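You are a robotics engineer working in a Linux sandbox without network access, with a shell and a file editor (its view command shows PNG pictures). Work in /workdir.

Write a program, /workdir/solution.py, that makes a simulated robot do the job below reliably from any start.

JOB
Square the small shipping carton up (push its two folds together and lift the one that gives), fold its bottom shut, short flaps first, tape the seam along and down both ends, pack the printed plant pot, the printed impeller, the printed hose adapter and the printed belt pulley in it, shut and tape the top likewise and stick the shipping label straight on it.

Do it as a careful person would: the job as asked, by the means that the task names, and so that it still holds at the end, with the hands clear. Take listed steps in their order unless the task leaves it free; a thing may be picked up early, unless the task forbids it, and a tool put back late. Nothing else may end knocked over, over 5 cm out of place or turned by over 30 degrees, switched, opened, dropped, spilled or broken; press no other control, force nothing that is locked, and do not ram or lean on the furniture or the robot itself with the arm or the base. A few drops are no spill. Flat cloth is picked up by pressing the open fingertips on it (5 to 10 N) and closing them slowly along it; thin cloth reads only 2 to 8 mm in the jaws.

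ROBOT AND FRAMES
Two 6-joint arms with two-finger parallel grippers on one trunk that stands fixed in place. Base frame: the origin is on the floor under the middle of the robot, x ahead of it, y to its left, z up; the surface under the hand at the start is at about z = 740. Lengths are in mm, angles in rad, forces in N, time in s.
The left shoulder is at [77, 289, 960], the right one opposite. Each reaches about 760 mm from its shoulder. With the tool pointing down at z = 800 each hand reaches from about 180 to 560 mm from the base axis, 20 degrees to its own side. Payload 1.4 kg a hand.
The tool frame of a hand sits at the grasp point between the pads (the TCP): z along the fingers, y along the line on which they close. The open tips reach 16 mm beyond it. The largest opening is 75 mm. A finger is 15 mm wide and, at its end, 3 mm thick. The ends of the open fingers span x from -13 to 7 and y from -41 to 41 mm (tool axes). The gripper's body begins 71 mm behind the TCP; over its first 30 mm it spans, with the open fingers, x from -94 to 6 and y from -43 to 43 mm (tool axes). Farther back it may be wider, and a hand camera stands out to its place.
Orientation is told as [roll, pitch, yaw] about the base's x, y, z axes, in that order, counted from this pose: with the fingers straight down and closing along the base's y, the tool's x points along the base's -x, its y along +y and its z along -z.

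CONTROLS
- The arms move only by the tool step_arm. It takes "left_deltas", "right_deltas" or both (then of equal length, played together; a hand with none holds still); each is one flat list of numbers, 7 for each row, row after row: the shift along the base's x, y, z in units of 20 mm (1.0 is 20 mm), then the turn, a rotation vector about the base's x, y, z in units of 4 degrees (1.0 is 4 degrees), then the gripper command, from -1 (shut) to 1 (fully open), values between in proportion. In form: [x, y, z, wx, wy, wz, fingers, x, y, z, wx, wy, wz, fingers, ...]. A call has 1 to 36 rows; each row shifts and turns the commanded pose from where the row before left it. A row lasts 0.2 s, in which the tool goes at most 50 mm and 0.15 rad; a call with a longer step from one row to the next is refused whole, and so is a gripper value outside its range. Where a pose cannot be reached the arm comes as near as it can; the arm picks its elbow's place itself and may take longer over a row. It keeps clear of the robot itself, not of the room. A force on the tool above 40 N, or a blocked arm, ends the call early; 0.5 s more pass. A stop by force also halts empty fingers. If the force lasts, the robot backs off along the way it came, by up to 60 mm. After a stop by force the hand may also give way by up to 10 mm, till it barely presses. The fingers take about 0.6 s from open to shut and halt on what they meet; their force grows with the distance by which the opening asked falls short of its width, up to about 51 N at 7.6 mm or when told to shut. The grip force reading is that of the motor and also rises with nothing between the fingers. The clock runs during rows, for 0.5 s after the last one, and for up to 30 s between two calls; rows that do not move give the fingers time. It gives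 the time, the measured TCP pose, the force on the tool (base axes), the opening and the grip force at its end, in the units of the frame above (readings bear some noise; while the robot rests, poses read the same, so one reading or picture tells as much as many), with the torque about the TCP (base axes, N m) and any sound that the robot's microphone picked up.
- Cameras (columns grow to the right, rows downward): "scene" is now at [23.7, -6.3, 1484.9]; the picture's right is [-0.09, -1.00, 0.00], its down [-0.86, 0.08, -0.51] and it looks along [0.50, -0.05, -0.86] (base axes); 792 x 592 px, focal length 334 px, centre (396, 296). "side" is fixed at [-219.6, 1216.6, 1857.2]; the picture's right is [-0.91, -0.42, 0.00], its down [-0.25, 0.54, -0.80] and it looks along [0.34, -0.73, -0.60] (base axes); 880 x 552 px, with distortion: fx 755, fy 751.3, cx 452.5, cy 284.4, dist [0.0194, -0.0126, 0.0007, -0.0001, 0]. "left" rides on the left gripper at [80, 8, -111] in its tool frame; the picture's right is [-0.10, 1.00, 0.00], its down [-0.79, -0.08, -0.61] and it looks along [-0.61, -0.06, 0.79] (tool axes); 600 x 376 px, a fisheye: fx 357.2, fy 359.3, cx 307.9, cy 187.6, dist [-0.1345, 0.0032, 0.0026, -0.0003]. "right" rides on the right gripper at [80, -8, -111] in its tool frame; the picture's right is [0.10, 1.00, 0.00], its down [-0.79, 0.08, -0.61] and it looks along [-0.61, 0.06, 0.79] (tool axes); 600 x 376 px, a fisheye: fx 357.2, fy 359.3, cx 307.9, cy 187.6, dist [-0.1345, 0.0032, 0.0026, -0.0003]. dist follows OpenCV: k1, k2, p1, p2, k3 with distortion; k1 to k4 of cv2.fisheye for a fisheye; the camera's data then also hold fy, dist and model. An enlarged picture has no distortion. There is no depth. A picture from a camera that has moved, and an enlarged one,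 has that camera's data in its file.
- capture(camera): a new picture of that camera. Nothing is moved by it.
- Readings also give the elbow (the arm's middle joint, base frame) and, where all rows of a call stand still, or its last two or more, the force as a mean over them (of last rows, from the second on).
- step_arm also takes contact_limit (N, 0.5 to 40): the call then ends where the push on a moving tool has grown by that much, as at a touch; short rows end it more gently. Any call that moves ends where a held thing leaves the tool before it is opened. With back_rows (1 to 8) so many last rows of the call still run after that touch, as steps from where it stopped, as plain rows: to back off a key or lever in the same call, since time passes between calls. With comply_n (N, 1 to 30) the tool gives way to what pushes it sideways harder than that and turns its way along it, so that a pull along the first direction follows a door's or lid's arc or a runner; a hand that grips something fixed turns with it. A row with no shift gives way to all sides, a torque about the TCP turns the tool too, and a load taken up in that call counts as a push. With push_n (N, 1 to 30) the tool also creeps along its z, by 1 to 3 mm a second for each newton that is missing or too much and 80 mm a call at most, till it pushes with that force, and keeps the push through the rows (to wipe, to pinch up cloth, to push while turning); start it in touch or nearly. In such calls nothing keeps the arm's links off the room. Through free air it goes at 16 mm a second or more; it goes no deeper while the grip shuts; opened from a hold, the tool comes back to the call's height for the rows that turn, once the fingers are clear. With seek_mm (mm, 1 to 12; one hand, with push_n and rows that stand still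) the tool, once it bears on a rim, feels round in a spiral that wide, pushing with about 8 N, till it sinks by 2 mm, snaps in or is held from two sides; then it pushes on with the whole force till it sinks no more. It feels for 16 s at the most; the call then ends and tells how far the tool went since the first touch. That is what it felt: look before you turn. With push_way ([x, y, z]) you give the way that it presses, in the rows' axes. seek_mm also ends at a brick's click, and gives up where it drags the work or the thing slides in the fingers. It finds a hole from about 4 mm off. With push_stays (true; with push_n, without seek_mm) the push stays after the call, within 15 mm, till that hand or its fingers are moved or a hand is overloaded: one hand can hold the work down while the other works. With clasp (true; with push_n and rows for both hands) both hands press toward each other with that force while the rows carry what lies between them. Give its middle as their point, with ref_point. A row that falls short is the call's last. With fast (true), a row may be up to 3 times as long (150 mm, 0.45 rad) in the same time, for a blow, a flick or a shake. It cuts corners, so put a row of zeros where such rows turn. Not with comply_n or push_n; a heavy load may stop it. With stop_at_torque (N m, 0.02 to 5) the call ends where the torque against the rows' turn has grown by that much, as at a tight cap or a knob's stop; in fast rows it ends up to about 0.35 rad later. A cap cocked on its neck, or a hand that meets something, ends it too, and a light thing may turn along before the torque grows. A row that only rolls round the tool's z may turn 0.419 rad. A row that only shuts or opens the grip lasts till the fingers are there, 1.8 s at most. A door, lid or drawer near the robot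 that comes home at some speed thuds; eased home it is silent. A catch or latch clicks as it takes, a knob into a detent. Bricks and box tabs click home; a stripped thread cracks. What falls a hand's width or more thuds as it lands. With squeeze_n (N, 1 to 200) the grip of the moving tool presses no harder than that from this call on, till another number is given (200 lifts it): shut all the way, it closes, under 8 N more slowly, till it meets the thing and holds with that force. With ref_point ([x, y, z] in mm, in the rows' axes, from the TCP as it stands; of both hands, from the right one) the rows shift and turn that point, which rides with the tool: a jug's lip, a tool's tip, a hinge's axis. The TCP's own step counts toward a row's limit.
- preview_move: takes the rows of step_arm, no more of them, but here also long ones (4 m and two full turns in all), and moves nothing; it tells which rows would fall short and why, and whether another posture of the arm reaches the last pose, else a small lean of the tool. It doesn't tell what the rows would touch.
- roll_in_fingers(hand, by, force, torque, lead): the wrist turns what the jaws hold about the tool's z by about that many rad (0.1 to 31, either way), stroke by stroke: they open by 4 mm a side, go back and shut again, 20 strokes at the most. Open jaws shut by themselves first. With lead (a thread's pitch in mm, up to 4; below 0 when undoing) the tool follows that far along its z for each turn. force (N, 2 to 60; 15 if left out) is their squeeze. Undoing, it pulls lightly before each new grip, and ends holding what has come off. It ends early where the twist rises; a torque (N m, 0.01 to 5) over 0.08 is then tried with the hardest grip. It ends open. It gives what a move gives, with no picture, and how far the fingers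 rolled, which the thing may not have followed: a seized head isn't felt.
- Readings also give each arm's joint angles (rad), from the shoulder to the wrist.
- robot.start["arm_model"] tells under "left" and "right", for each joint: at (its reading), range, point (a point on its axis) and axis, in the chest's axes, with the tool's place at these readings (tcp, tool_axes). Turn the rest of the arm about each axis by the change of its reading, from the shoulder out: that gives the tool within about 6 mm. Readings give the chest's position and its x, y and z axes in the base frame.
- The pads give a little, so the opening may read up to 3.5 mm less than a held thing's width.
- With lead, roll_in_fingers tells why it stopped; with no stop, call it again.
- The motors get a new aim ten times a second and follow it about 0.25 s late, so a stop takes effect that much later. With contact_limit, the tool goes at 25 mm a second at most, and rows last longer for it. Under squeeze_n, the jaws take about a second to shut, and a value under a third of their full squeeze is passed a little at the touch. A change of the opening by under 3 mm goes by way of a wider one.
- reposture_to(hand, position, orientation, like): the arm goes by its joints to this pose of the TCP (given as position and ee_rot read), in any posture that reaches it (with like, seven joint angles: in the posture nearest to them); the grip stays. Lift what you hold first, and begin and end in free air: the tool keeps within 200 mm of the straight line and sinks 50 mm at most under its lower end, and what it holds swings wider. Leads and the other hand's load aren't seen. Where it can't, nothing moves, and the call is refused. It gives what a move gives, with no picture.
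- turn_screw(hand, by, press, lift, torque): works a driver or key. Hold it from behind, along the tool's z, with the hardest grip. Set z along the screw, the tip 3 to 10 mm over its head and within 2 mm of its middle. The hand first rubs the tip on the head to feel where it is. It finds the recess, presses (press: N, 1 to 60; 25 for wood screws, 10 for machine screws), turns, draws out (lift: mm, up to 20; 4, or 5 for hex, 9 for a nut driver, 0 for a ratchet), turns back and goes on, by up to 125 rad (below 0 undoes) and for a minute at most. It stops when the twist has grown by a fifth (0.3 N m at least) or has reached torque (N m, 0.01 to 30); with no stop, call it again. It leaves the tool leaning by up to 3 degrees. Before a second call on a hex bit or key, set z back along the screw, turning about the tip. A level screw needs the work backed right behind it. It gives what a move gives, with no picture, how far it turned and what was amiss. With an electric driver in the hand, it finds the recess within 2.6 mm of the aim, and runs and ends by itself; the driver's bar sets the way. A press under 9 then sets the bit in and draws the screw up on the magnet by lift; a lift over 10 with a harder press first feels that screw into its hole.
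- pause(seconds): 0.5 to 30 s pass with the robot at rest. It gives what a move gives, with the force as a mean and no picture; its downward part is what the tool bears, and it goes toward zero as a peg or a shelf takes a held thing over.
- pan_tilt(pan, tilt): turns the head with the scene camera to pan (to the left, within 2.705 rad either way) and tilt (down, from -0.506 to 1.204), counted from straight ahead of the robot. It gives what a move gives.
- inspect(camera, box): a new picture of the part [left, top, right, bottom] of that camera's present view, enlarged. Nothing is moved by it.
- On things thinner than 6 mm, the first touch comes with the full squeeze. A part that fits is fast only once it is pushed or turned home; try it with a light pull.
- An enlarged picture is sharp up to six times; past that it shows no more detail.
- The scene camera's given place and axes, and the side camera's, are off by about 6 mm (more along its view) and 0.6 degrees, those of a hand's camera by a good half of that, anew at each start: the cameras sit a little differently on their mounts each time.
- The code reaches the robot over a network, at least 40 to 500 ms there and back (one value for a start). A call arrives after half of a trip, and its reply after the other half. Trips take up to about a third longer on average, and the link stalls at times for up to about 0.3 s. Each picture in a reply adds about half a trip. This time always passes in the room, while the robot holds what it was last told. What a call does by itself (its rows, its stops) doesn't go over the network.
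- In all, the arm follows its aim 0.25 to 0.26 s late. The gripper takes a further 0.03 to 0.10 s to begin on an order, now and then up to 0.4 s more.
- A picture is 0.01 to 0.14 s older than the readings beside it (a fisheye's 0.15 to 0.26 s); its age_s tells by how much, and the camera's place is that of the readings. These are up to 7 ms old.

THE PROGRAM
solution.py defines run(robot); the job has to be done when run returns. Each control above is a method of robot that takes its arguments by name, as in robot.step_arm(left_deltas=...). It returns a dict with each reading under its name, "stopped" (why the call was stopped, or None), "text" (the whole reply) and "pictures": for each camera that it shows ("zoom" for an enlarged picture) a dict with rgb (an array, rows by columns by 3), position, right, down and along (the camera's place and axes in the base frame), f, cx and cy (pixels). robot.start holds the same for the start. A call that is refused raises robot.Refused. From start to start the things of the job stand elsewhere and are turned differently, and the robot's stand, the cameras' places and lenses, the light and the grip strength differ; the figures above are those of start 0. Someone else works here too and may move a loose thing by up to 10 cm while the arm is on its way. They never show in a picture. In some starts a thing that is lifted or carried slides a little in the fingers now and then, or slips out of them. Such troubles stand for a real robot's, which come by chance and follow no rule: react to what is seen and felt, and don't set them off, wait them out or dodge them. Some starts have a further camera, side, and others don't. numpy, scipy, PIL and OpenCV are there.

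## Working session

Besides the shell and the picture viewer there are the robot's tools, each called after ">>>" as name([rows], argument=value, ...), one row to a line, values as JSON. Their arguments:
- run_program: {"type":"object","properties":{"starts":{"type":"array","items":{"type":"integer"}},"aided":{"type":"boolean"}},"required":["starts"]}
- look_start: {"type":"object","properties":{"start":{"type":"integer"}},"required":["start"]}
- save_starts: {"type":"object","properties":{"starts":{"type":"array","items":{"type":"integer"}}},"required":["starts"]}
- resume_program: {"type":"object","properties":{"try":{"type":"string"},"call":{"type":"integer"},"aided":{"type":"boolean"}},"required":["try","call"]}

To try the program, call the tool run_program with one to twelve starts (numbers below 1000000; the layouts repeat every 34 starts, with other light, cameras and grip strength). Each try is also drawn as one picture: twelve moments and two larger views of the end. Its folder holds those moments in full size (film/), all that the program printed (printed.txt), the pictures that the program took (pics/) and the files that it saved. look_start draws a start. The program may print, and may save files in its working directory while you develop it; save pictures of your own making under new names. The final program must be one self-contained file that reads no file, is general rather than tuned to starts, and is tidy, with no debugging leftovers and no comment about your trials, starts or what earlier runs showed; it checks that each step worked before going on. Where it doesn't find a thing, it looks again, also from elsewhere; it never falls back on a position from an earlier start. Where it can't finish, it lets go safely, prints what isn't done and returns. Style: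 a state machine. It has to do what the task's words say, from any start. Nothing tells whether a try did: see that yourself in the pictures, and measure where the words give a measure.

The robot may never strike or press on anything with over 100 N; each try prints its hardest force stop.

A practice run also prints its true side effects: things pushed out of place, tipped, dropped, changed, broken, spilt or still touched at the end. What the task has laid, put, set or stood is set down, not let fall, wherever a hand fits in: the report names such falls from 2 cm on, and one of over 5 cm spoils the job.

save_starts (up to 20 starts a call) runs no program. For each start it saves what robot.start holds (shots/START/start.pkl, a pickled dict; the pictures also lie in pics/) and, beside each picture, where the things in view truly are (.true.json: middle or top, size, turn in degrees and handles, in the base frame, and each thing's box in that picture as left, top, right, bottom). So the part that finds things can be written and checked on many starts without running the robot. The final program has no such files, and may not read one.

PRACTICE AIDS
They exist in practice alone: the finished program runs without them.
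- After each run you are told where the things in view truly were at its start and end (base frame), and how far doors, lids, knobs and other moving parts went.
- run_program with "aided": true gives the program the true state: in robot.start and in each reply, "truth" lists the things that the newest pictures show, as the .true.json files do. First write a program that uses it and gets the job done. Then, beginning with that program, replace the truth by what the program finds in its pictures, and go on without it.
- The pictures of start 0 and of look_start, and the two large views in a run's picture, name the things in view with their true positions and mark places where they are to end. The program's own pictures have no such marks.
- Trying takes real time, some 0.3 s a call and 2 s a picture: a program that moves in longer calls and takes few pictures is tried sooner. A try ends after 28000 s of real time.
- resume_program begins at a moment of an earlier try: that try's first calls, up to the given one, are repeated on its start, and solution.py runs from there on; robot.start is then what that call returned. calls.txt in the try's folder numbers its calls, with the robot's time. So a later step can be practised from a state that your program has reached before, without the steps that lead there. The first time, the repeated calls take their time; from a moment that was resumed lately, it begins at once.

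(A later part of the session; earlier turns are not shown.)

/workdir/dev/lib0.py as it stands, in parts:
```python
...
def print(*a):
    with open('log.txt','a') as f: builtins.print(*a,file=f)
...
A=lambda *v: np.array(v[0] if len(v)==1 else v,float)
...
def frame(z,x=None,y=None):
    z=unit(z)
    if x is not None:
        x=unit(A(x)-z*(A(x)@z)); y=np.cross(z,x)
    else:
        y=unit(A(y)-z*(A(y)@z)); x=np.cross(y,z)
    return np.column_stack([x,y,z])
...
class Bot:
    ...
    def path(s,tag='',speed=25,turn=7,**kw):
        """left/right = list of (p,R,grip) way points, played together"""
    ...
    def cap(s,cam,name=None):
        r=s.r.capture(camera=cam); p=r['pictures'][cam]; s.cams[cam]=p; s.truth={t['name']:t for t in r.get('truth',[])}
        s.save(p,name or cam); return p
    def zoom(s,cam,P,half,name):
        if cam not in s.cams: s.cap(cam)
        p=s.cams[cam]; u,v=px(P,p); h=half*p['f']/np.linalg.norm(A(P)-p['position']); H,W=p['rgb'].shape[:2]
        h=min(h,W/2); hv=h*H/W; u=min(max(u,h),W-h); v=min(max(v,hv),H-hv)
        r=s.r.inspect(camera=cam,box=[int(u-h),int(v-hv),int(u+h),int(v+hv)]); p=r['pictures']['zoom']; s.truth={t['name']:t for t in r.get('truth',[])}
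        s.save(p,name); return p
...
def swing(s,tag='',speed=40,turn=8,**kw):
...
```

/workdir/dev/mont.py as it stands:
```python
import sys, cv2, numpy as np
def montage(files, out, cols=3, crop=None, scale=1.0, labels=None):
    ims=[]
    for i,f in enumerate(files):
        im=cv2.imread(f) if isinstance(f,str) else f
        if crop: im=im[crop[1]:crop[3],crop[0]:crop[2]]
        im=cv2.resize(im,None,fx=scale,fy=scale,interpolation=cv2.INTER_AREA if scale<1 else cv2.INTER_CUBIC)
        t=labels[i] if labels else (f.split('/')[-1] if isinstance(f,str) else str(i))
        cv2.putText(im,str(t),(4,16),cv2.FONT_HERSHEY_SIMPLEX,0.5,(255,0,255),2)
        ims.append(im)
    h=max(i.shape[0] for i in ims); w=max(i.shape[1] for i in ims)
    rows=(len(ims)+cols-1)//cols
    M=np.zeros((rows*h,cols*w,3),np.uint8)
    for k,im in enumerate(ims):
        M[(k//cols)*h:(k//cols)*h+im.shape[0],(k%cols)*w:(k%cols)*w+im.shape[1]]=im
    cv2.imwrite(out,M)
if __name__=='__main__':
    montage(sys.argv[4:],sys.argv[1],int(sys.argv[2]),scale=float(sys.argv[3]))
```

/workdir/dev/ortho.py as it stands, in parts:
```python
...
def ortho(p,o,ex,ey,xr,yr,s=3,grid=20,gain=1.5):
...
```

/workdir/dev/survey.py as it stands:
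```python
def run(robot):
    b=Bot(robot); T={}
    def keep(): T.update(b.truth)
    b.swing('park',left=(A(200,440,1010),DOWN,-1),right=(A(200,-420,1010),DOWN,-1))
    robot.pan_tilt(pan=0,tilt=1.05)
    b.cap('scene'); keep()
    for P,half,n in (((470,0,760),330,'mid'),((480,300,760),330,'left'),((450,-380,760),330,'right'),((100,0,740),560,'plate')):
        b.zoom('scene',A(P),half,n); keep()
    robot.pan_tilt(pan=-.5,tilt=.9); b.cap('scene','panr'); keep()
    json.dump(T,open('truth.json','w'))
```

View /workdir/view/a.png

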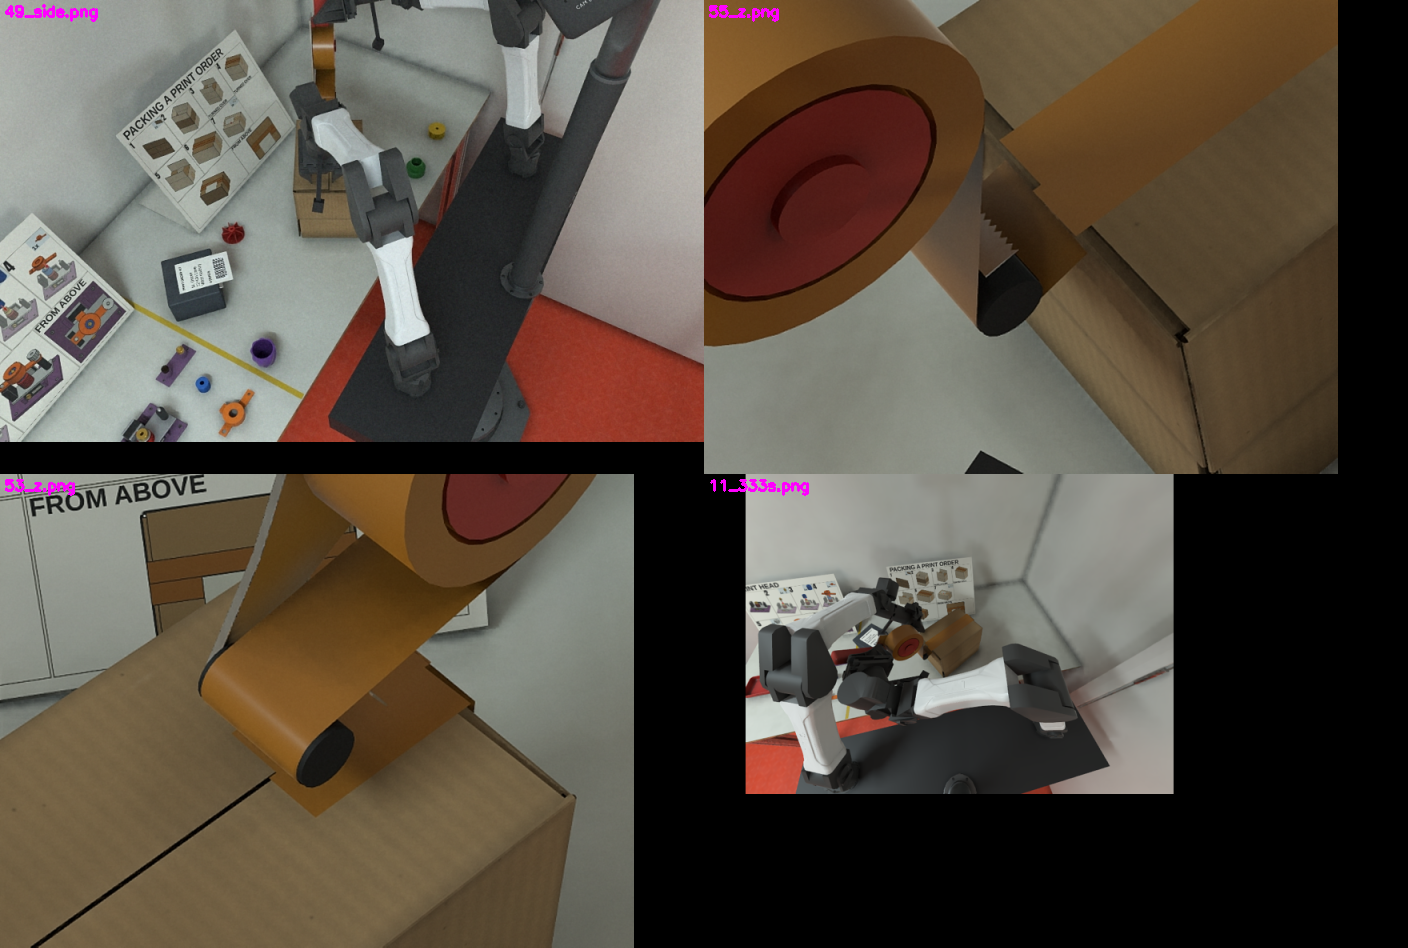

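```bash
cd /workdir && python3 dev/mont.py view/a.png 3 0.62 runs/034_start0/0*.png runs/034_start[17]/01*.png  runs/034_start7/06*.png
```

```text
(no output)
```

View /workdir/view/a.png

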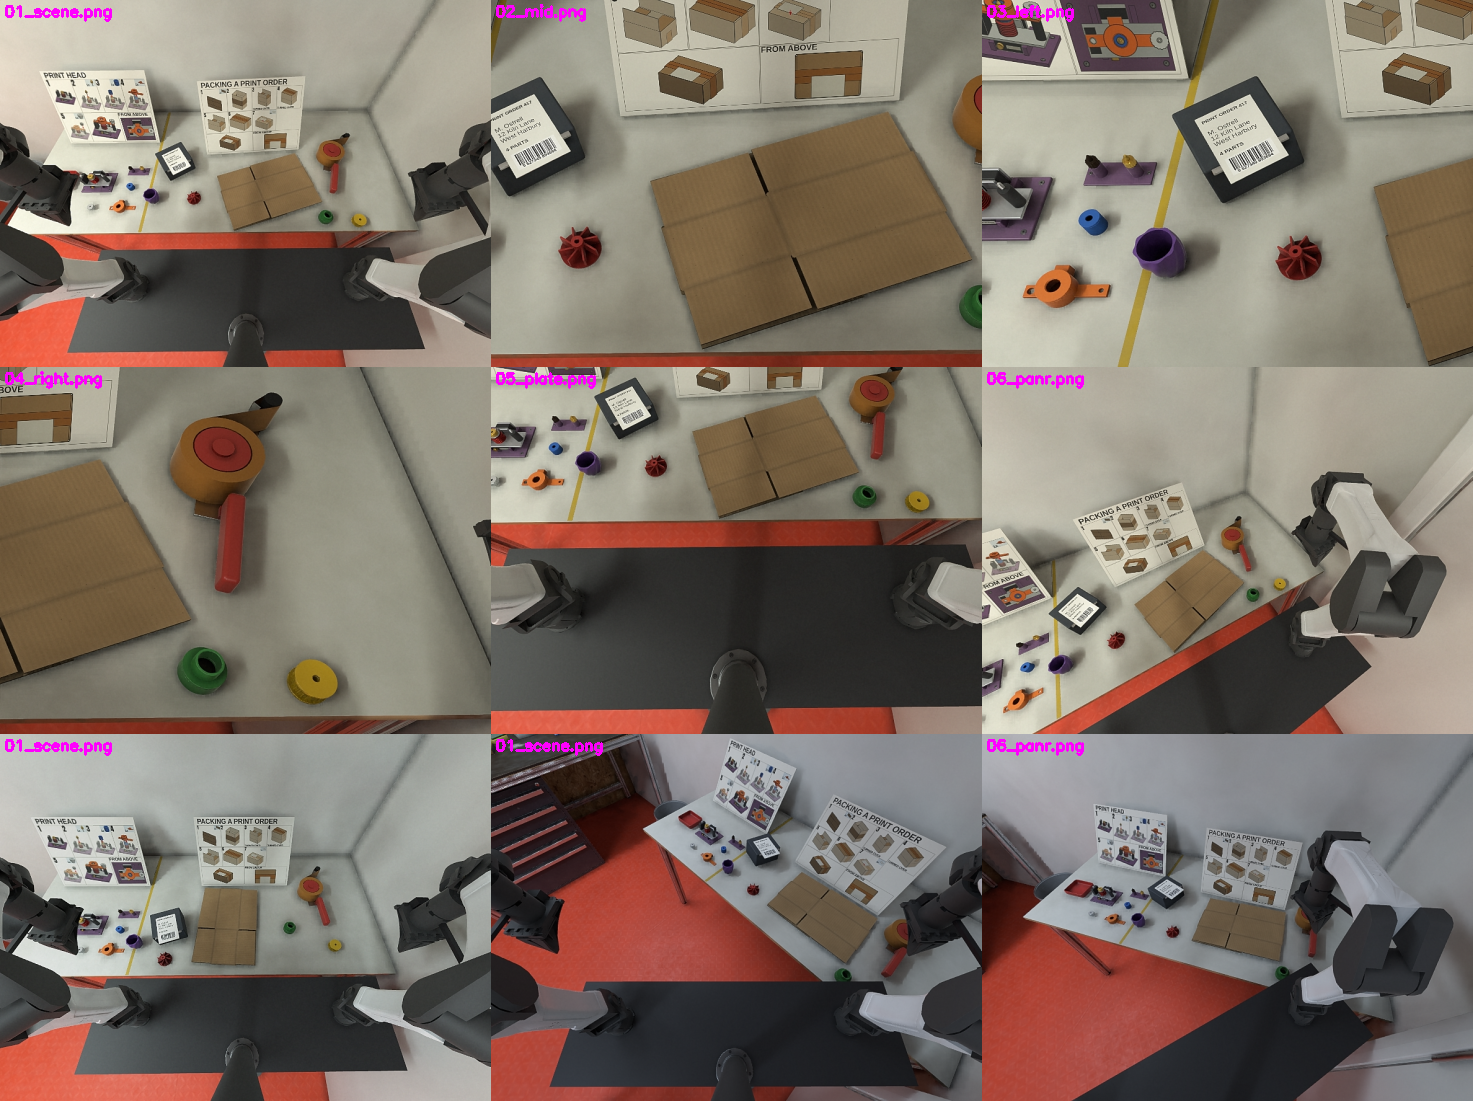

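```bash
cd /workdir && cat > dev/tab.py <<'EOF'
import json,glob,numpy as np
def load(s):
    T={}
    for f in glob.glob(f'/workdir/shots/{s}/**/*.true.json',recursive=True):
        d=json.load(open(f)); d=d if isinstance(d,list) else d.get('things',d.get('truth'))
        for t in d: T[t['name']]=t
    return T
if __name__=='__main__':
  for s in range(34):
    T=load(s); o='%2d'%s
    for n,k in (('cooling duct','duct'),('small shipping carton','C'),('red tape gun','G'),('label feeder','F'),('printed plant pot','pot'),('printed impeller','imp'),('printed hose adapter','ad'),('printed belt pulley','pu')):
        t=T.get(n)
        o+=' |'+(' %4d %4d'%tuple(t['centre'][:2])+(' %4d'%t['yaw'] if k in ('duct','C','G','F') else '') if t else ' '*(15 if k in ('duct','C','G','F') else 10))
    print(o)
EOF
echo "   duct            carton           gun              feeder           pot         imp         adapter     pulley"; python3 dev/tab.py
```

```text
   duct            carton           gun              feeder           pot         imp         adapter     pulley
 0 |                |  407  -21  -72 |                |  546  292  -57 |  387  366 |  389  205 |  301 -304 |  286 -426
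 1 |                |  350   69   -3 |                |  388  302  -72 |  328  434 |  262  307 |  394 -203 |  313 -378
 2 |                |  454   68  -83 |                |  524  326  -60 |  372  417 |  326  281 |  308 -216 |  347 -343
 3 |  455  482  -90 |  519   15 -102 |                |                |  420  312 |  529  199 |  406 -279 |  431 -377
 4 |  405  482  -90 |                |                |                |  419  220 |  504  391 |  356 -278 |  362 -364
 5 |  455  432  -90 |  503  -26  -96 |                |                |  554  340 |  500  142 |  450 -344 |  471 -431
 6 |                |  401   91  -95 |                |                |  284  305 |  260  405 |  389 -214 |  286 -284
 7 |                |  519 -298 -134 |                |                |  695   33 |  581  -79 |  204 -374 |  158 -466
 8 |  355  482  -90 |  424  -26  -79 |                |                |  364  359 |  611  130 |  311 -262 |  319 -412
 9 |                |  380   35  -90 |                |  511  276  -45 |  262  386 |  272  264 |  229 -287 |  264 -362
10 |  405  532  -90 |  450   -9  -58 |                |                |  410  309 |  358  207 |  365 -257 |  350 -423
11 |  355  482  -90 |  430   35  -90 |                |                |  314  305 |  428  319 |  330 -281 |  325 -386
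12 |  455  582  -90 |  447   88  -88 |                |                |  481  465 |  414  333 |  433 -208 |  403 -368
13 |  405  432  -90 |  438   21  -80 |                |                |  398  216 |  641  -32 |  408 -299 |  387 -452
14 |                |  505   58  -78 |                |  570  318  -74 |  425  374 |  378  241 |  444 -263 |  408 -430
15 |                |  480   85  -90 |                |  611  326  -45 |  341  229 |  431  282 |  349 -258 |  324 -354
16 |  405  532  -90 |  515   75 -101 |                |                |  428  347 |  437  246 |  360 -237 |  372 -363
17 |                |                |                |                |  361  273 |  660   44 |  352 -256 |  336 -368
18 |                |                |                |  611  326  -45 |  477  252 |  330  293 |  352 -212 |  385 -379
19 |  355  532  -90 |  484   78 -124 |                |                |  427  298 |  476  411 |  337 -349 |  387 -463
20 |  355  482  -90 |  448  -81 -119 |                |                |  331  324 |  445  156 |  323 -382 |  313 -454
21 |                |  430   35  -90 |                |  561  276  -45 |  374  238 |  607   79 |  350 -300 |  330 -470
22 |  455  532  -90 |  461   41  -66 |                |                |  586  282 |  455  256 |  480 -288 |  510 -374
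23 |  455  582  -90 |  530  135  -90 |                |                |  489  470 |  428  348 |  440 -166 |  398 -336
24 |  455  532  -90 |  518   58  -98 |                |                |  391  275 |  478  306 |  429 -217 |  391 -346
25 |  355  432  -90 |  447  -76  -84 |                |                |  392  285 |  353  138 |  292 -353 |  299 -479
26 |  455  482  -90 |  518   47  -93 |                |                |  489  355 |  524  216 |  419 -270 |  456 -442
27 |  455  532  -90 |  502   66  -70 |                |                |  436  275 |  541  264 |  397 -218 |  378 -327
28 |                |  383  104  -77 |                |  548  294   -9 |  390  374 |  305  277 |  370 -257 |  317 -397
29 |  355  482  -90 |  408   20  -96 |                |                |  310  241 |  427  212 |  334 -298 |  320 -457
30 |                |  501   45  -92 |  594 -306   10 |                |  660  181 |  442  273 |  331 -218 |  346 -390
31 |  455  582  -90 |  483  105  -80 |                |                |  435  426 |  597  308 |  422 -204 |  439 -329
32 |  455  532  -90 |  530   85  -90 |                |                |  456  413 |  458  316 |  439 -221 |  422 -345
33 |  355  532  -90 |  420  -11 -106 |                |                |  387  293 |  388  194 |  340 -305 |  306 -462
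```

```bash
cd /workdir && cat dev/ortho.py; python3 - <<'EOF'
import sys; sys.path.insert(0,'dev')
import cv2,numpy as np
ims=[]
for s in (2,3,5,9,10,12,13,19,20,22,25,28):
    import glob
    f=glob.glob(f'shots/{s}/**/*scene.png',recursive=True)[0]; im=cv2.imread(f)[60:420,150:700].copy(); cv2.putText(im,str(s),(5,25),0,.9,(255,0,255),2); ims.append(im)
cv2.imwrite('view/a.png',np.vstack([np.hstack(ims[i:i+3]) for i in range(0,12,3)]))
EOF
```

```text
import sys; sys.path.insert(0,'/workdir/dev')
from lib0 import *
def load(f):
    f=f[:-4] if f.endswith('.png') else f
    p={k:(np.array(v) if isinstance(v,list) else v) for k,v in json.load(open(f+'.json')).items()}
    p['rgb']=cv2.imread(f+'.png')[...,::-1]; return p
def ortho(p,o,ex,ey,xr,yr,s=3,grid=20,gain=1.5):
    xs=np.arange(xr[0],xr[1],1/s); ys=np.arange(yr[1],yr[0],-1/s)
    P=A(o)+xs[None,:,None]*A(ex)+ys[:,None,None]*A(ey)
    uv=px(P,p).astype(np.float32)-0.5
    im=cv2.remap(np.ascontiguousarray(p['rgb'][...,::-1]),uv[...,0],uv[...,1],cv2.INTER_LINEAR)
    im=np.clip(im*float(gain),0,255).astype(np.uint8)
    if grid:
        ov=im.copy()
        for x in range(int(math.ceil(xr[0]/grid)*grid),xr[1],grid):
            u=int((x-xr[0])*s); cv2.line(ov,(u,0),(u,im.shape[0]),(255,255,0),1); cv2.putText(im,str(x),(u+1,im.shape[0]-4),0,0.35,(255,255,0),1); cv2.putText(ov,str(x),(u+1,im.shape[0]-4),0,0.35,(255,255,0),1)
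        for y in range(int(math.ceil(yr[0]/grid)*grid),yr[1],grid):
            v=int((yr[1]-y)*s); cv2.line(ov,(0,v),(im.shape[1],v),(255,255,0),1); cv2.putText(im,str(y),(1,v-2),0,0.35,(255,255,0),1); cv2.putText(ov,str(y),(1,v-2),0,0.35,(255,255,0),1)
        im=cv2.addWeighted(im,.7,ov,.3,0)
    return im
```

View /workdir/view/a.png

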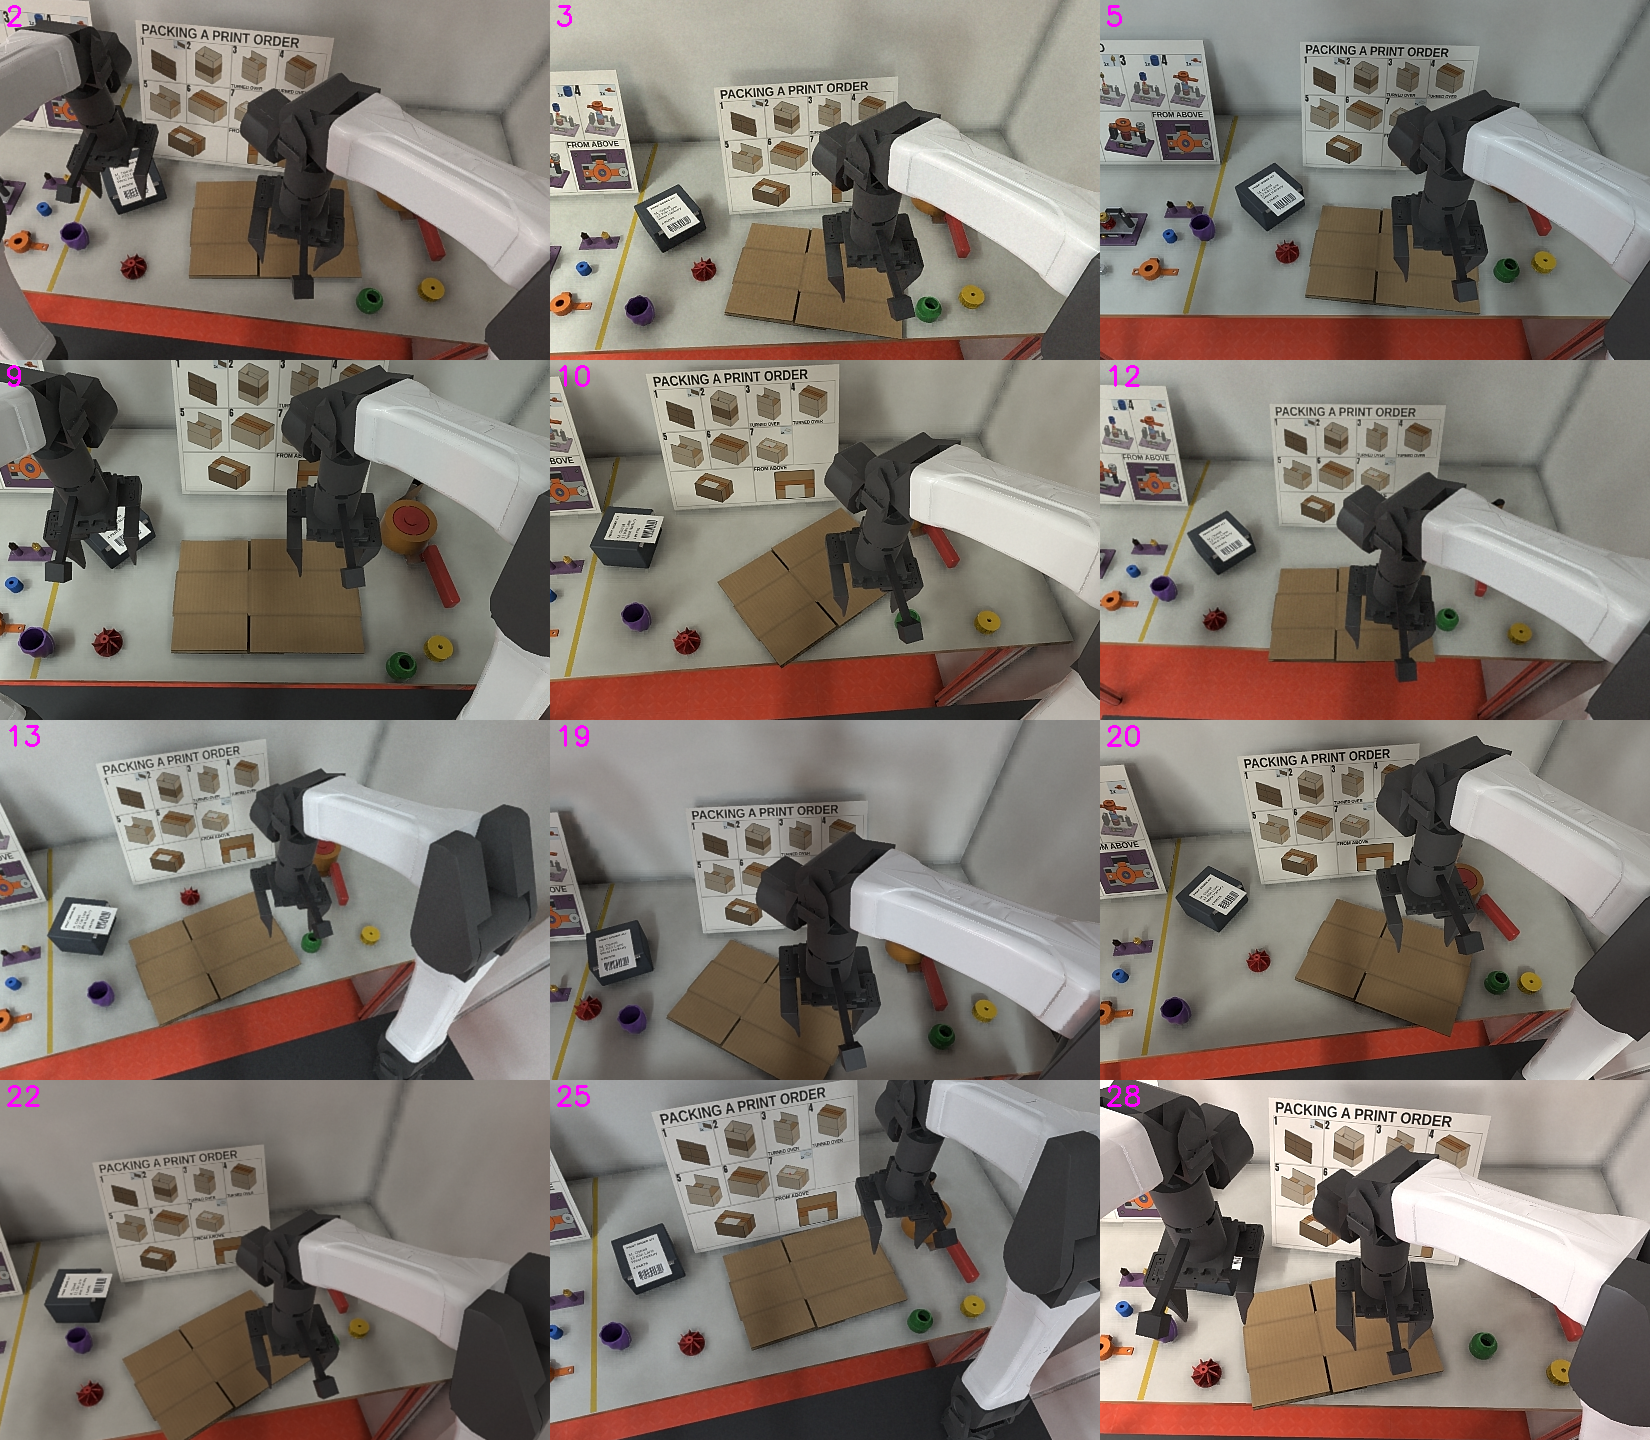

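```bash
cd /workdir && python3 - <<'EOF'
import sys; sys.path.insert(0,'dev')
from ortho import *
ims=[]
for s in (0,1):
    p=load(f'runs/034_start{s}/01_scene.png')
    ims.append(ortho(p,(0,0,740),-Y,X,(-650,750),(100,900),s=1.1,grid=50,gain=1.1))
cv2.imwrite('view/a.png',np.vstack(ims))
EOF
```

```text
(no output)
```

View /workdir/view/a.png

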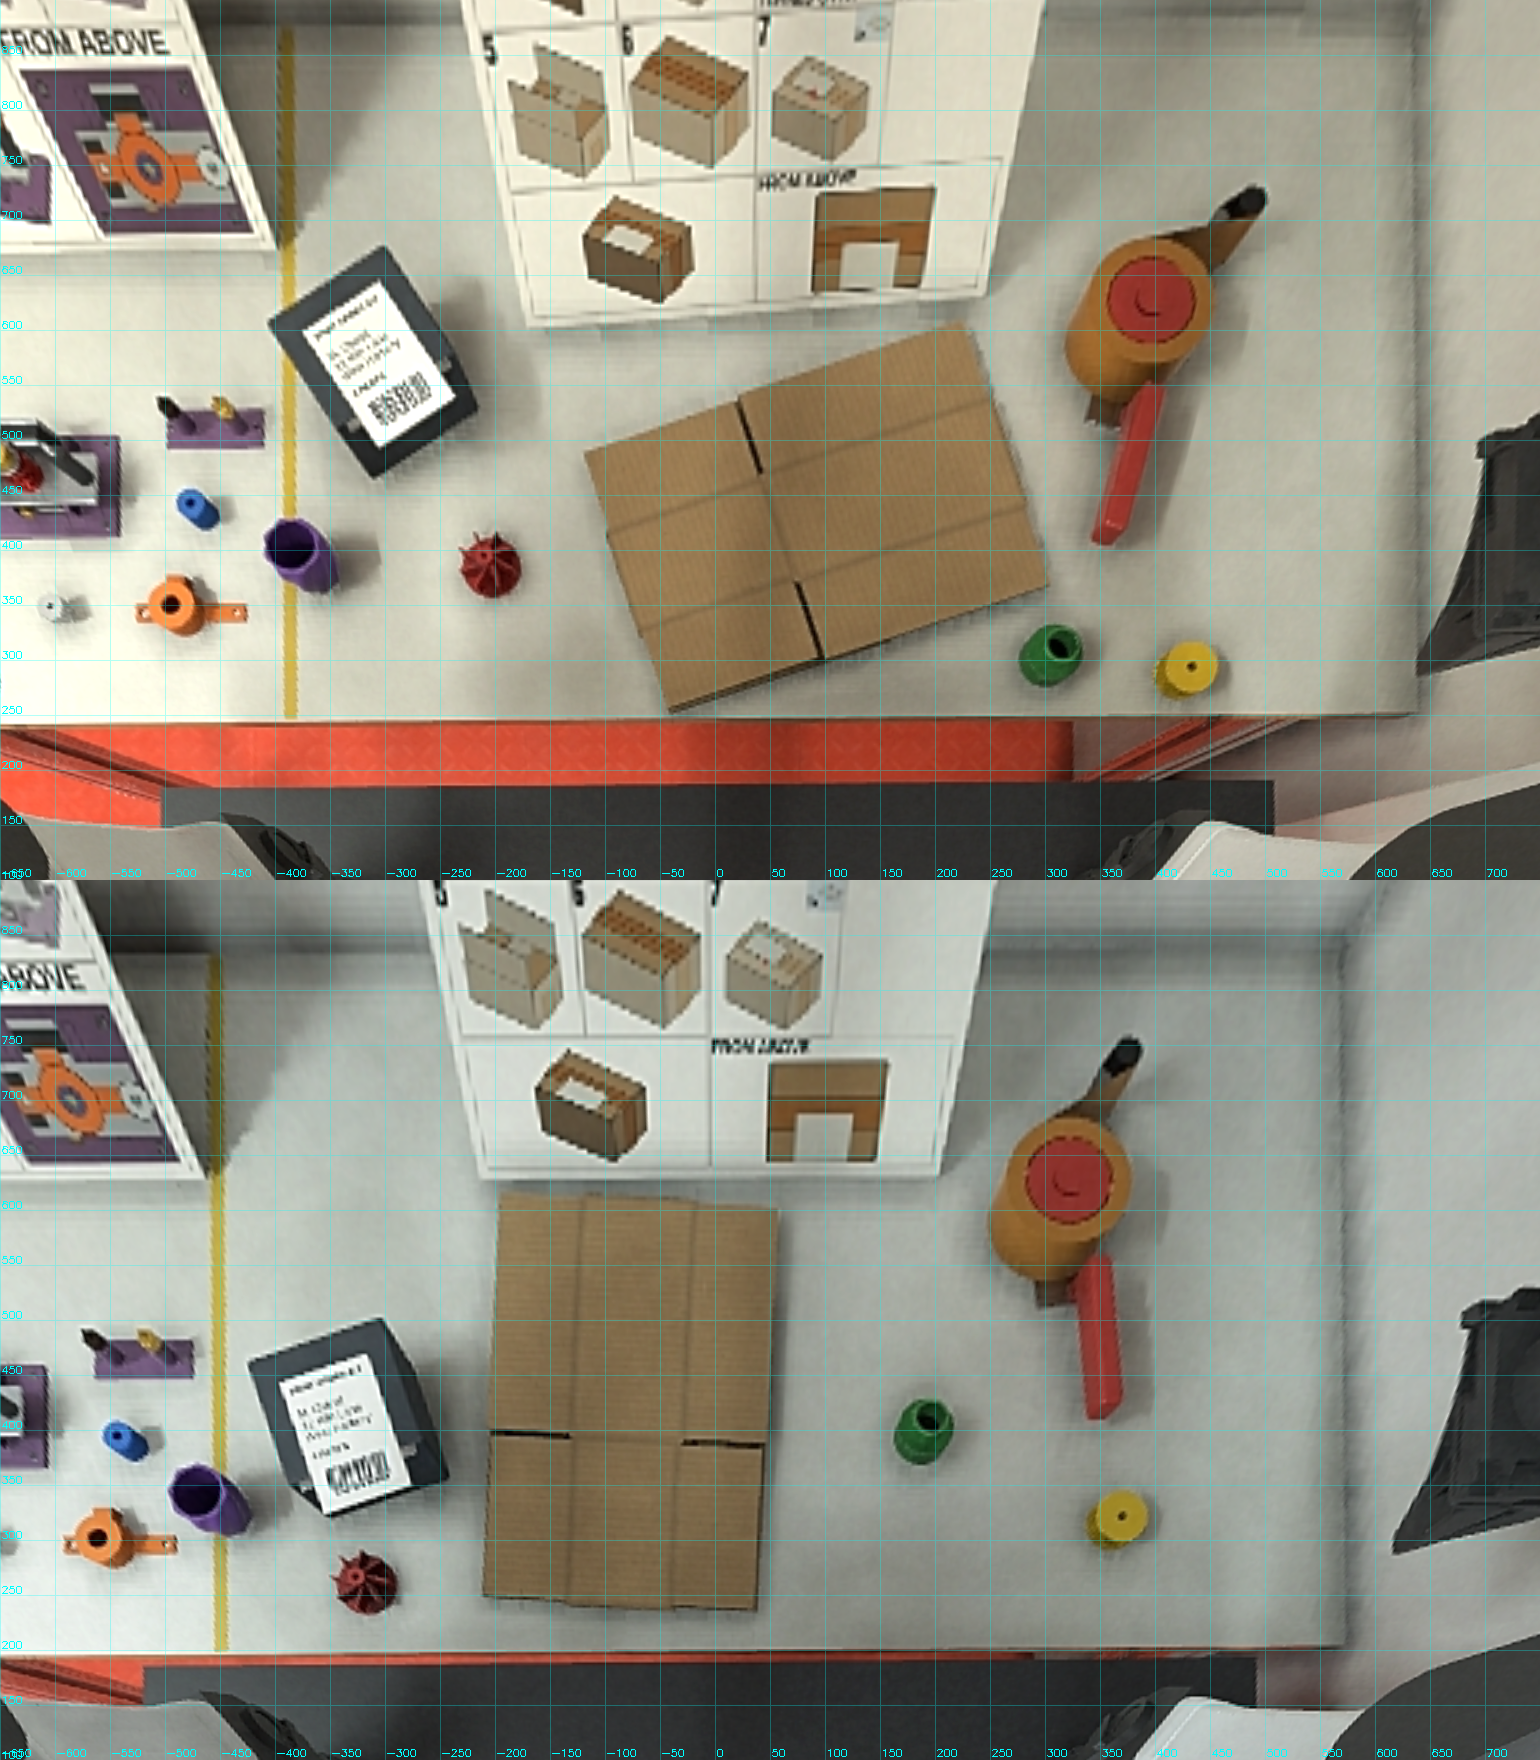

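```bash
cd /workdir && python3 - <<'EOF'
s=open('dev/survey.py').read()
s=s.replace("    robot.pan_tilt(pan=-.5,tilt=.9); b.cap('scene','panr'); keep()\n","""    for n,P in (('gun',(560,-350,770)),('feed',(560,290,790))):
        b.zoom('scene',A(P),190,n); keep()
    robot.pan_tilt(pan=2.6,tilt=-.4)
    b.swing('park',left=(A(150,560,1200),frame(A(.3,.5,.4),x=-Z)),right=(A(330,-380,1300),frame(A(.7,0,.7),x=-Z)))
""").replace("frame(A(.3,.5,.4),x=-Z)","frame(A(.3,.5,.4),x=Z)").replace("frame(A(.7,0,.7),x=-Z)","frame(A(.7,0,.7),x=Z)")
s=s.replace("    b.swing('park',left=(A(150","    json.dump(T,open('truth.json','w'))\n    if 0: b.swing('park',left=(A(150")
open('dev/survey.py','w').write(s)
EOF
NODRY=1 ./mk survey
```

```text
None
22:05:20
```

>>> run_program(starts=[2,6,9,28,5,12,13,19,20,22,25,10], aided=true)

```text
start 2: the program ran to its end; ended at 9 s after 10 calls; force stops 0; side effects: none; picture: runs/035_start2/film.png
truly, at the start (base frame, mm): small shipping carton middle [454.0, 68.0, 742.0], turned -83.0 degrees; printed plant pot middle [372.0, 417.0, 764.0], turned 140.0 degrees; small shipping carton inside top [410.0, 63.0, 818.0], turned -83.0 degrees; printed impeller middle [326.0, 281.0, 753.0], turned 72.0 degrees; printed hose adapter middle [308.0, -216.0, 759.0], turned -133.0 degrees; printed belt pulley middle [347.0, -343.0, 751.0], turned 57.0 degrees; shipping label middle [501.0, 313.0, 815.0], turned -60.0 degrees; label feeder middle [524.0, 326.0, 777.0], turned -60.0 degrees; small shipping carton back bottom flap middle [384.0, -91.0, 751.0], turned to 0.0 degrees (shut 90.0, open 0.0); small shipping carton left bottom flap middle [366.0, 93.0, 748.0], turned to 0.0 degrees (shut 90.0, open 0.0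); small shipping carton left wall middle [450.0, 103.0, 748.0], turned to 2.0 degrees (shut 90.0, open 0.0); small shipping carton front bottom flap middle [366.0, 57.0, 742.0], turned to 0.0 degrees (shut 90.0, open 0.0); small shipping carton right bottom flap middle [391.0, -126.0, 744.0], turned to -0.0 degrees (shut 90.0, open 0.0); small shipping carton left top flap middle [534.0, 113.0, 748.0], turned to 0.0 degrees (shut 90.0, open 0.0); small shipping carton back wall middle [472.0, -81.0, 751.0], turned to 178.0 degrees (shut 90.0, open 0.0); new nozzle middle [520.0, 486.0, 764.0], turned -90.0 degrees
truly, at the end (base frame, mm): small shipping carton middle [454.0, 68.0, 742.0], turned -83.0 degrees; printed plant pot middle [372.0, 417.0, 764.0], turned 140.0 degrees; small shipping carton inside top [410.0, 63.0, 818.0], turned -83.0 degrees; printed impeller middle [326.0, 281.0, 753.0], turned 72.0 degrees; printed hose adapter middle [308.0, -216.0, 759.0], turned -133.0 degrees; printed belt pulley middle [347.0, -343.0, 751.0], turned 57.0 degrees; shipping label middle [501.0, 313.0, 815.0], turned -60.0 degrees; cooling duct middle [355.0, 532.0, 750.0], turned -90.0 degrees; silicone heater cover middle [440.0, 520.0, 751.0], turned -90.0 degrees; steel thumb nut middle [350.0, 650.0, 749.0], turned -90.0 degrees; new nozzle middle [520.0, 486.0, 764.0], turned -90.0 degrees; clogged nozzle middle [520.0, 534.0, 764.0], turned -90.0 degrees; label feeder middle [524.0, 326.0, 777.0], turned -60.0 degrees; small shipping carton right bottom flap middle [391.0, -126.0, 744.0], turned to -0.0 degrees (shut 90.0, open 0.0)
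truly, parts that move: small shipping carton back bottom flap turns from 90 (shut) to 0 (open) degrees: 0 at the start, 0 to 0 on the way, 0 at the end; small shipping carton left bottom flap turns from 90 (shut) to 0 (open) degrees: 0 at the start, 0 to 0 on the way, 0 at the end; small shipping carton left wall turns from 90 (shut) to 0 (open) degrees: 2 at the start, 2 to 2 on the way, 2 at the end; small shipping carton front bottom flap turns from 90 (shut) to 0 (open) degrees: 0 at the start, 0 to 0 on the way, 0 at the end; small shipping carton right bottom flap turns from 90 (shut) to 0 (open) degrees: -0 at the start, -0 to -0 on the way, -0 at the end; small shipping carton left top flap turns from 90 (shut) to 0 (open) degrees: 0 at the start, 0 to 0 on the way, 0 at the end; small shipping carton back wall turns from 90 (shut) to 0 (open) degrees: 178 at the start, 178 to 178 on the way, 178 at the end

start 6: the program ran to its end; ended at 11 s after 10 calls; force stops 0; side effects: none; picture: runs/035_start6/film.png
truly, at the start (base frame, mm): small shipping carton middle [401.0, 91.0, 742.0], turned -95.0 degrees; printed plant pot middle [284.0, 305.0, 764.0], turned -40.0 degrees; small shipping carton inside top [356.0, 94.0, 818.0], turned -95.0 degrees; printed impeller middle [260.0, 405.0, 753.0], turned -136.0 degrees; printed hose adapter middle [389.0, -214.0, 759.0], turned 6.0 degrees; printed belt pulley middle [286.0, -284.0, 751.0], turned 129.0 degrees; shipping label middle [550.0, 304.0, 815.0], turned -46.0 degrees; small shipping carton back bottom flap middle [300.0, -52.0, 751.0], turned to 0.0 degrees (shut 90.0, open 0.0); small shipping carton right bottom flap middle [302.0, -87.0, 744.0], turned to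 -0.0 degrees (shut 90.0, open 0.0); small shipping carton left bottom flap middle [319.0, 132.0, 748.0], turned to 0.0 degrees (shut 90.0, open 0.0); small shipping carton back wall middle [389.0, -59.0, 751.0], turned to 178.0 degrees (shut 90.0, open 0.0); small shipping carton left wall middle [404.0, 126.0, 748.0], turned to 2.0 degrees (shut 90.0, open 0.0); small shipping carton right wall middle [386.0, -94.0, 744.0], turned to 2.0 degrees (shut 90.0, open 0.0); small shipping carton front bottom flap middle [312.0, 98.0, 742.0], turned to 0.0 degrees (shut 90.0, open 0.0); small shipping carton left top flap middle [488.0, 119.0, 748.0], turned to 0.0 degrees (shut 90.0, open 0.0); small shipping carton back top flap middle [478.0, -66.0, 751.0], turned to 0.0 degrees (shut 90.0, open 0.0)
truly, at the end (base frame, mm): small shipping carton middle [401.0, 91.0, 742.0], turned -95.0 degrees; printed plant pot middle [284.0, 305.0, 764.0], turned -40.0 degrees; small shipping carton inside top [356.0, 94.0, 818.0], turned -95.0 degrees; printed impeller middle [260.0, 405.0, 753.0], turned -136.0 degrees; printed hose adapter middle [389.0, -214.0, 759.0], turned 6.0 degrees; printed belt pulley middle [286.0, -284.0, 751.0], turned 129.0 degrees; shipping label middle [550.0, 304.0, 815.0], turned -46.0 degrees; cooling duct middle [305.0, 532.0, 750.0], turned -90.0 degrees; silicone heater cover middle [390.0, 520.0, 751.0], turned -90.0 degrees; steel thumb nut middle [300.0, 650.0, 749.0], turned -90.0 degrees; new nozzle middle [470.0, 486.0, 764.0], turned -90.0 degrees; clogged nozzle middle [470.0, 534.0, 764.0], turned -90.0 degrees; red tape gun middle [486.0, -351.0, 769.0], turned 0.0 degrees; small shipping carton left bottom flap middle [319.0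, 132.0, 748.0], turned to 0.0 degrees (shut 90.0, open 0.0); small shipping carton right bottom flap middle [302.0, -87.0, 744.0], turned to -0.0 degrees (shut 90.0, open 0.0); small shipping carton front bottom flap middle [312.0, 98.0, 742.0], turned to 0.0 degrees (shut 90.0, open 0.0)
truly, parts that move: small shipping carton back bottom flap turns from 90 (shut) to 0 (open) degrees: 0 at the start, 0 to 0 on the way, 0 at the end; small shipping carton right bottom flap turns from 90 (shut) to 0 (open) degrees: -0 at the start, -0 to -0 on the way, -0 at the end; small shipping carton left bottom flap turns from 90 (shut) to 0 (open) degrees: 0 at the start, 0 to 0 on the way, 0 at the end; small shipping carton back wall turns from 90 (shut) to 0 (open) degrees: 178 at the start, 178 to 178 on the way, 178 at the end; small shipping carton left wall turns from 90 (shut) to 0 (open) degrees: 2 at the start, 2 to 2 on the way, 2 at the end; small shipping carton right wall turns from 90 (shut) to 0 (open) degrees: 2 at the start, 2 to 2 on the way, 2 at the end; small shipping carton front bottom flap turns from 90 (shut) to 0 (open) degrees: 0 at the start, 0 to 0 on the way, 0 at the end; small shipping carton left top flap turns from 90 (shut) to 0 (open) degrees: 0 at the start, 0 to 0 on the way, 0 at the end

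start 9: the program ran to its end; ended at 8 s after 10 calls; force stops 0; side effects: none; picture: runs/035_start9/film.png
truly, at the start (base frame, mm): small shipping carton middle [380.0, 35.0, 742.0], turned -90.0 degrees; printed plant pot middle [262.0, 386.0, 764.0], turned -70.0 degrees; small shipping carton inside top [335.0, 35.0, 818.0], turned -90.0 degrees; printed impeller middle [272.0, 264.0, 753.0], turned -128.0 degrees; printed hose adapter middle [229.0, -287.0, 759.0], turned 144.0 degrees; printed belt pulley middle [264.0, -362.0, 751.0], turned -97.0 degrees; shipping label middle [492.0, 257.0, 815.0], turned -45.0 degrees; small shipping carton back bottom flap middle [291.0, -115.0, 751.0], turned to 0.0 degrees (shut 90.0, open 0.0); small shipping carton back wall middle [380.0, -115.0, 751.0], turned to 178.0 degrees (shut 90.0, open 0.0); small shipping carton back top flap middle [469.0, -115.0, 751.0], turned to 0.0 degrees (shut 90.0, open 0.0); small shipping carton left bottom flap middle [295.0, 70.0, 748.0], turned to 0.0 degrees (shut 90.0, open 0.0); small shipping carton left wall middle [380.0, 70.0, 748.0], turned to 2.0 degrees (shut 90.0, open 0.0); label feeder middle [511.0, 276.0, 777.0], turned -45.0 degrees; small shipping carton front bottom flap middle [291.0, 35.0, 742.0], turned to 0.0 degrees (shut 90.0, open 0.0); small shipping carton left top flap middle [465.0, 70.0, 748.0], turned to 0.0 degrees (shut 90.0, open 0.0); small shipping carton front top flap middle [469.0, 35.0, 742.0], turned to 0.0 degrees (shut 90.0, open 0.0)
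truly, at the end (base frame, mm): small shipping carton middle [380.0, 35.0, 742.0], turned -90.0 degrees; printed plant pot middle [262.0, 386.0, 764.0], turned -70.0 degrees; small shipping carton inside top [335.0, 35.0, 818.0], turned -90.0 degrees; printed impeller middle [272.0, 264.0, 753.0], turned -128.0 degrees; printed hose adapter middle [229.0, -287.0, 759.0], turned 144.0 degrees; printed belt pulley middle [264.0, -362.0, 751.0], turned -97.0 degrees; shipping label middle [492.0, 257.0, 815.0], turned -45.0 degrees; cooling duct middle [305.0, 482.0, 750.0], turned -90.0 degrees; steel thumb nut middle [300.0, 600.0, 749.0], turned -90.0 degrees; silicone heater cover middle [390.0, 470.0, 751.0], turned -90.0 degrees; new nozzle middle [470.0, 436.0, 764.0], turned -90.0 degrees; clogged nozzle middle [470.0, 484.0, 764.0], turned -90.0 degrees; small shipping carton right bottom flap middle [295.0, -150.0, 744.0], turned to -0.0 degrees (shut 90.0, open 0.0); red tape gun middle [494.0, -356.0, 769.0], turned 10.0 degrees; small shipping carton back bottom flap middle [291.0, -115.0, 751.0], turned to 0.0 degrees (shut 90.0, open 0.0); small shipping carton right wall middle [380.0, -150.0, 744.0], turned to 2.0 degrees (shut 90.0, open 0.0)
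truly, parts that move: small shipping carton back bottom flap turns from 90 (shut) to 0 (open) degrees: 0 at the start, 0 to 0 on the way, 0 at the end; small shipping carton back wall turns from 90 (shut) to 0 (open) degrees: 178 at the start, 178 to 178 on the way, 178 at the end; small shipping carton back top flap turns from 90 (shut) to 0 (open) degrees: 0 at the start, 0 to 0 on the way, 0 at the end; small shipping carton left bottom flap turns from 90 (shut) to 0 (open) degrees: 0 at the start, 0 to 0 on the way, 0 at the end; small shipping carton left wall turns from 90 (shut) to 0 (open) degrees: 2 at the start, 2 to 2 on the way, 2 at the end; small shipping carton front bottom flap turns from 90 (shut) to 0 (open) degrees: 0 at the start, 0 to 0 on the way, 0 at the end; small shipping carton left top flap turns from 90 (shut) to 0 (open) degrees: 0 at the start, 0 to 0 on the way, 0 at the end; small shipping carton front top flap turns from 90 (shut) to 0 (open) degrees: 0 at the start, 0 to 0 on the way, 0 at the end

start 28: the program ran to its end; ended at 9 s after 10 calls; force stops 0; side effects: none; picture: runs/035_start28/film.png
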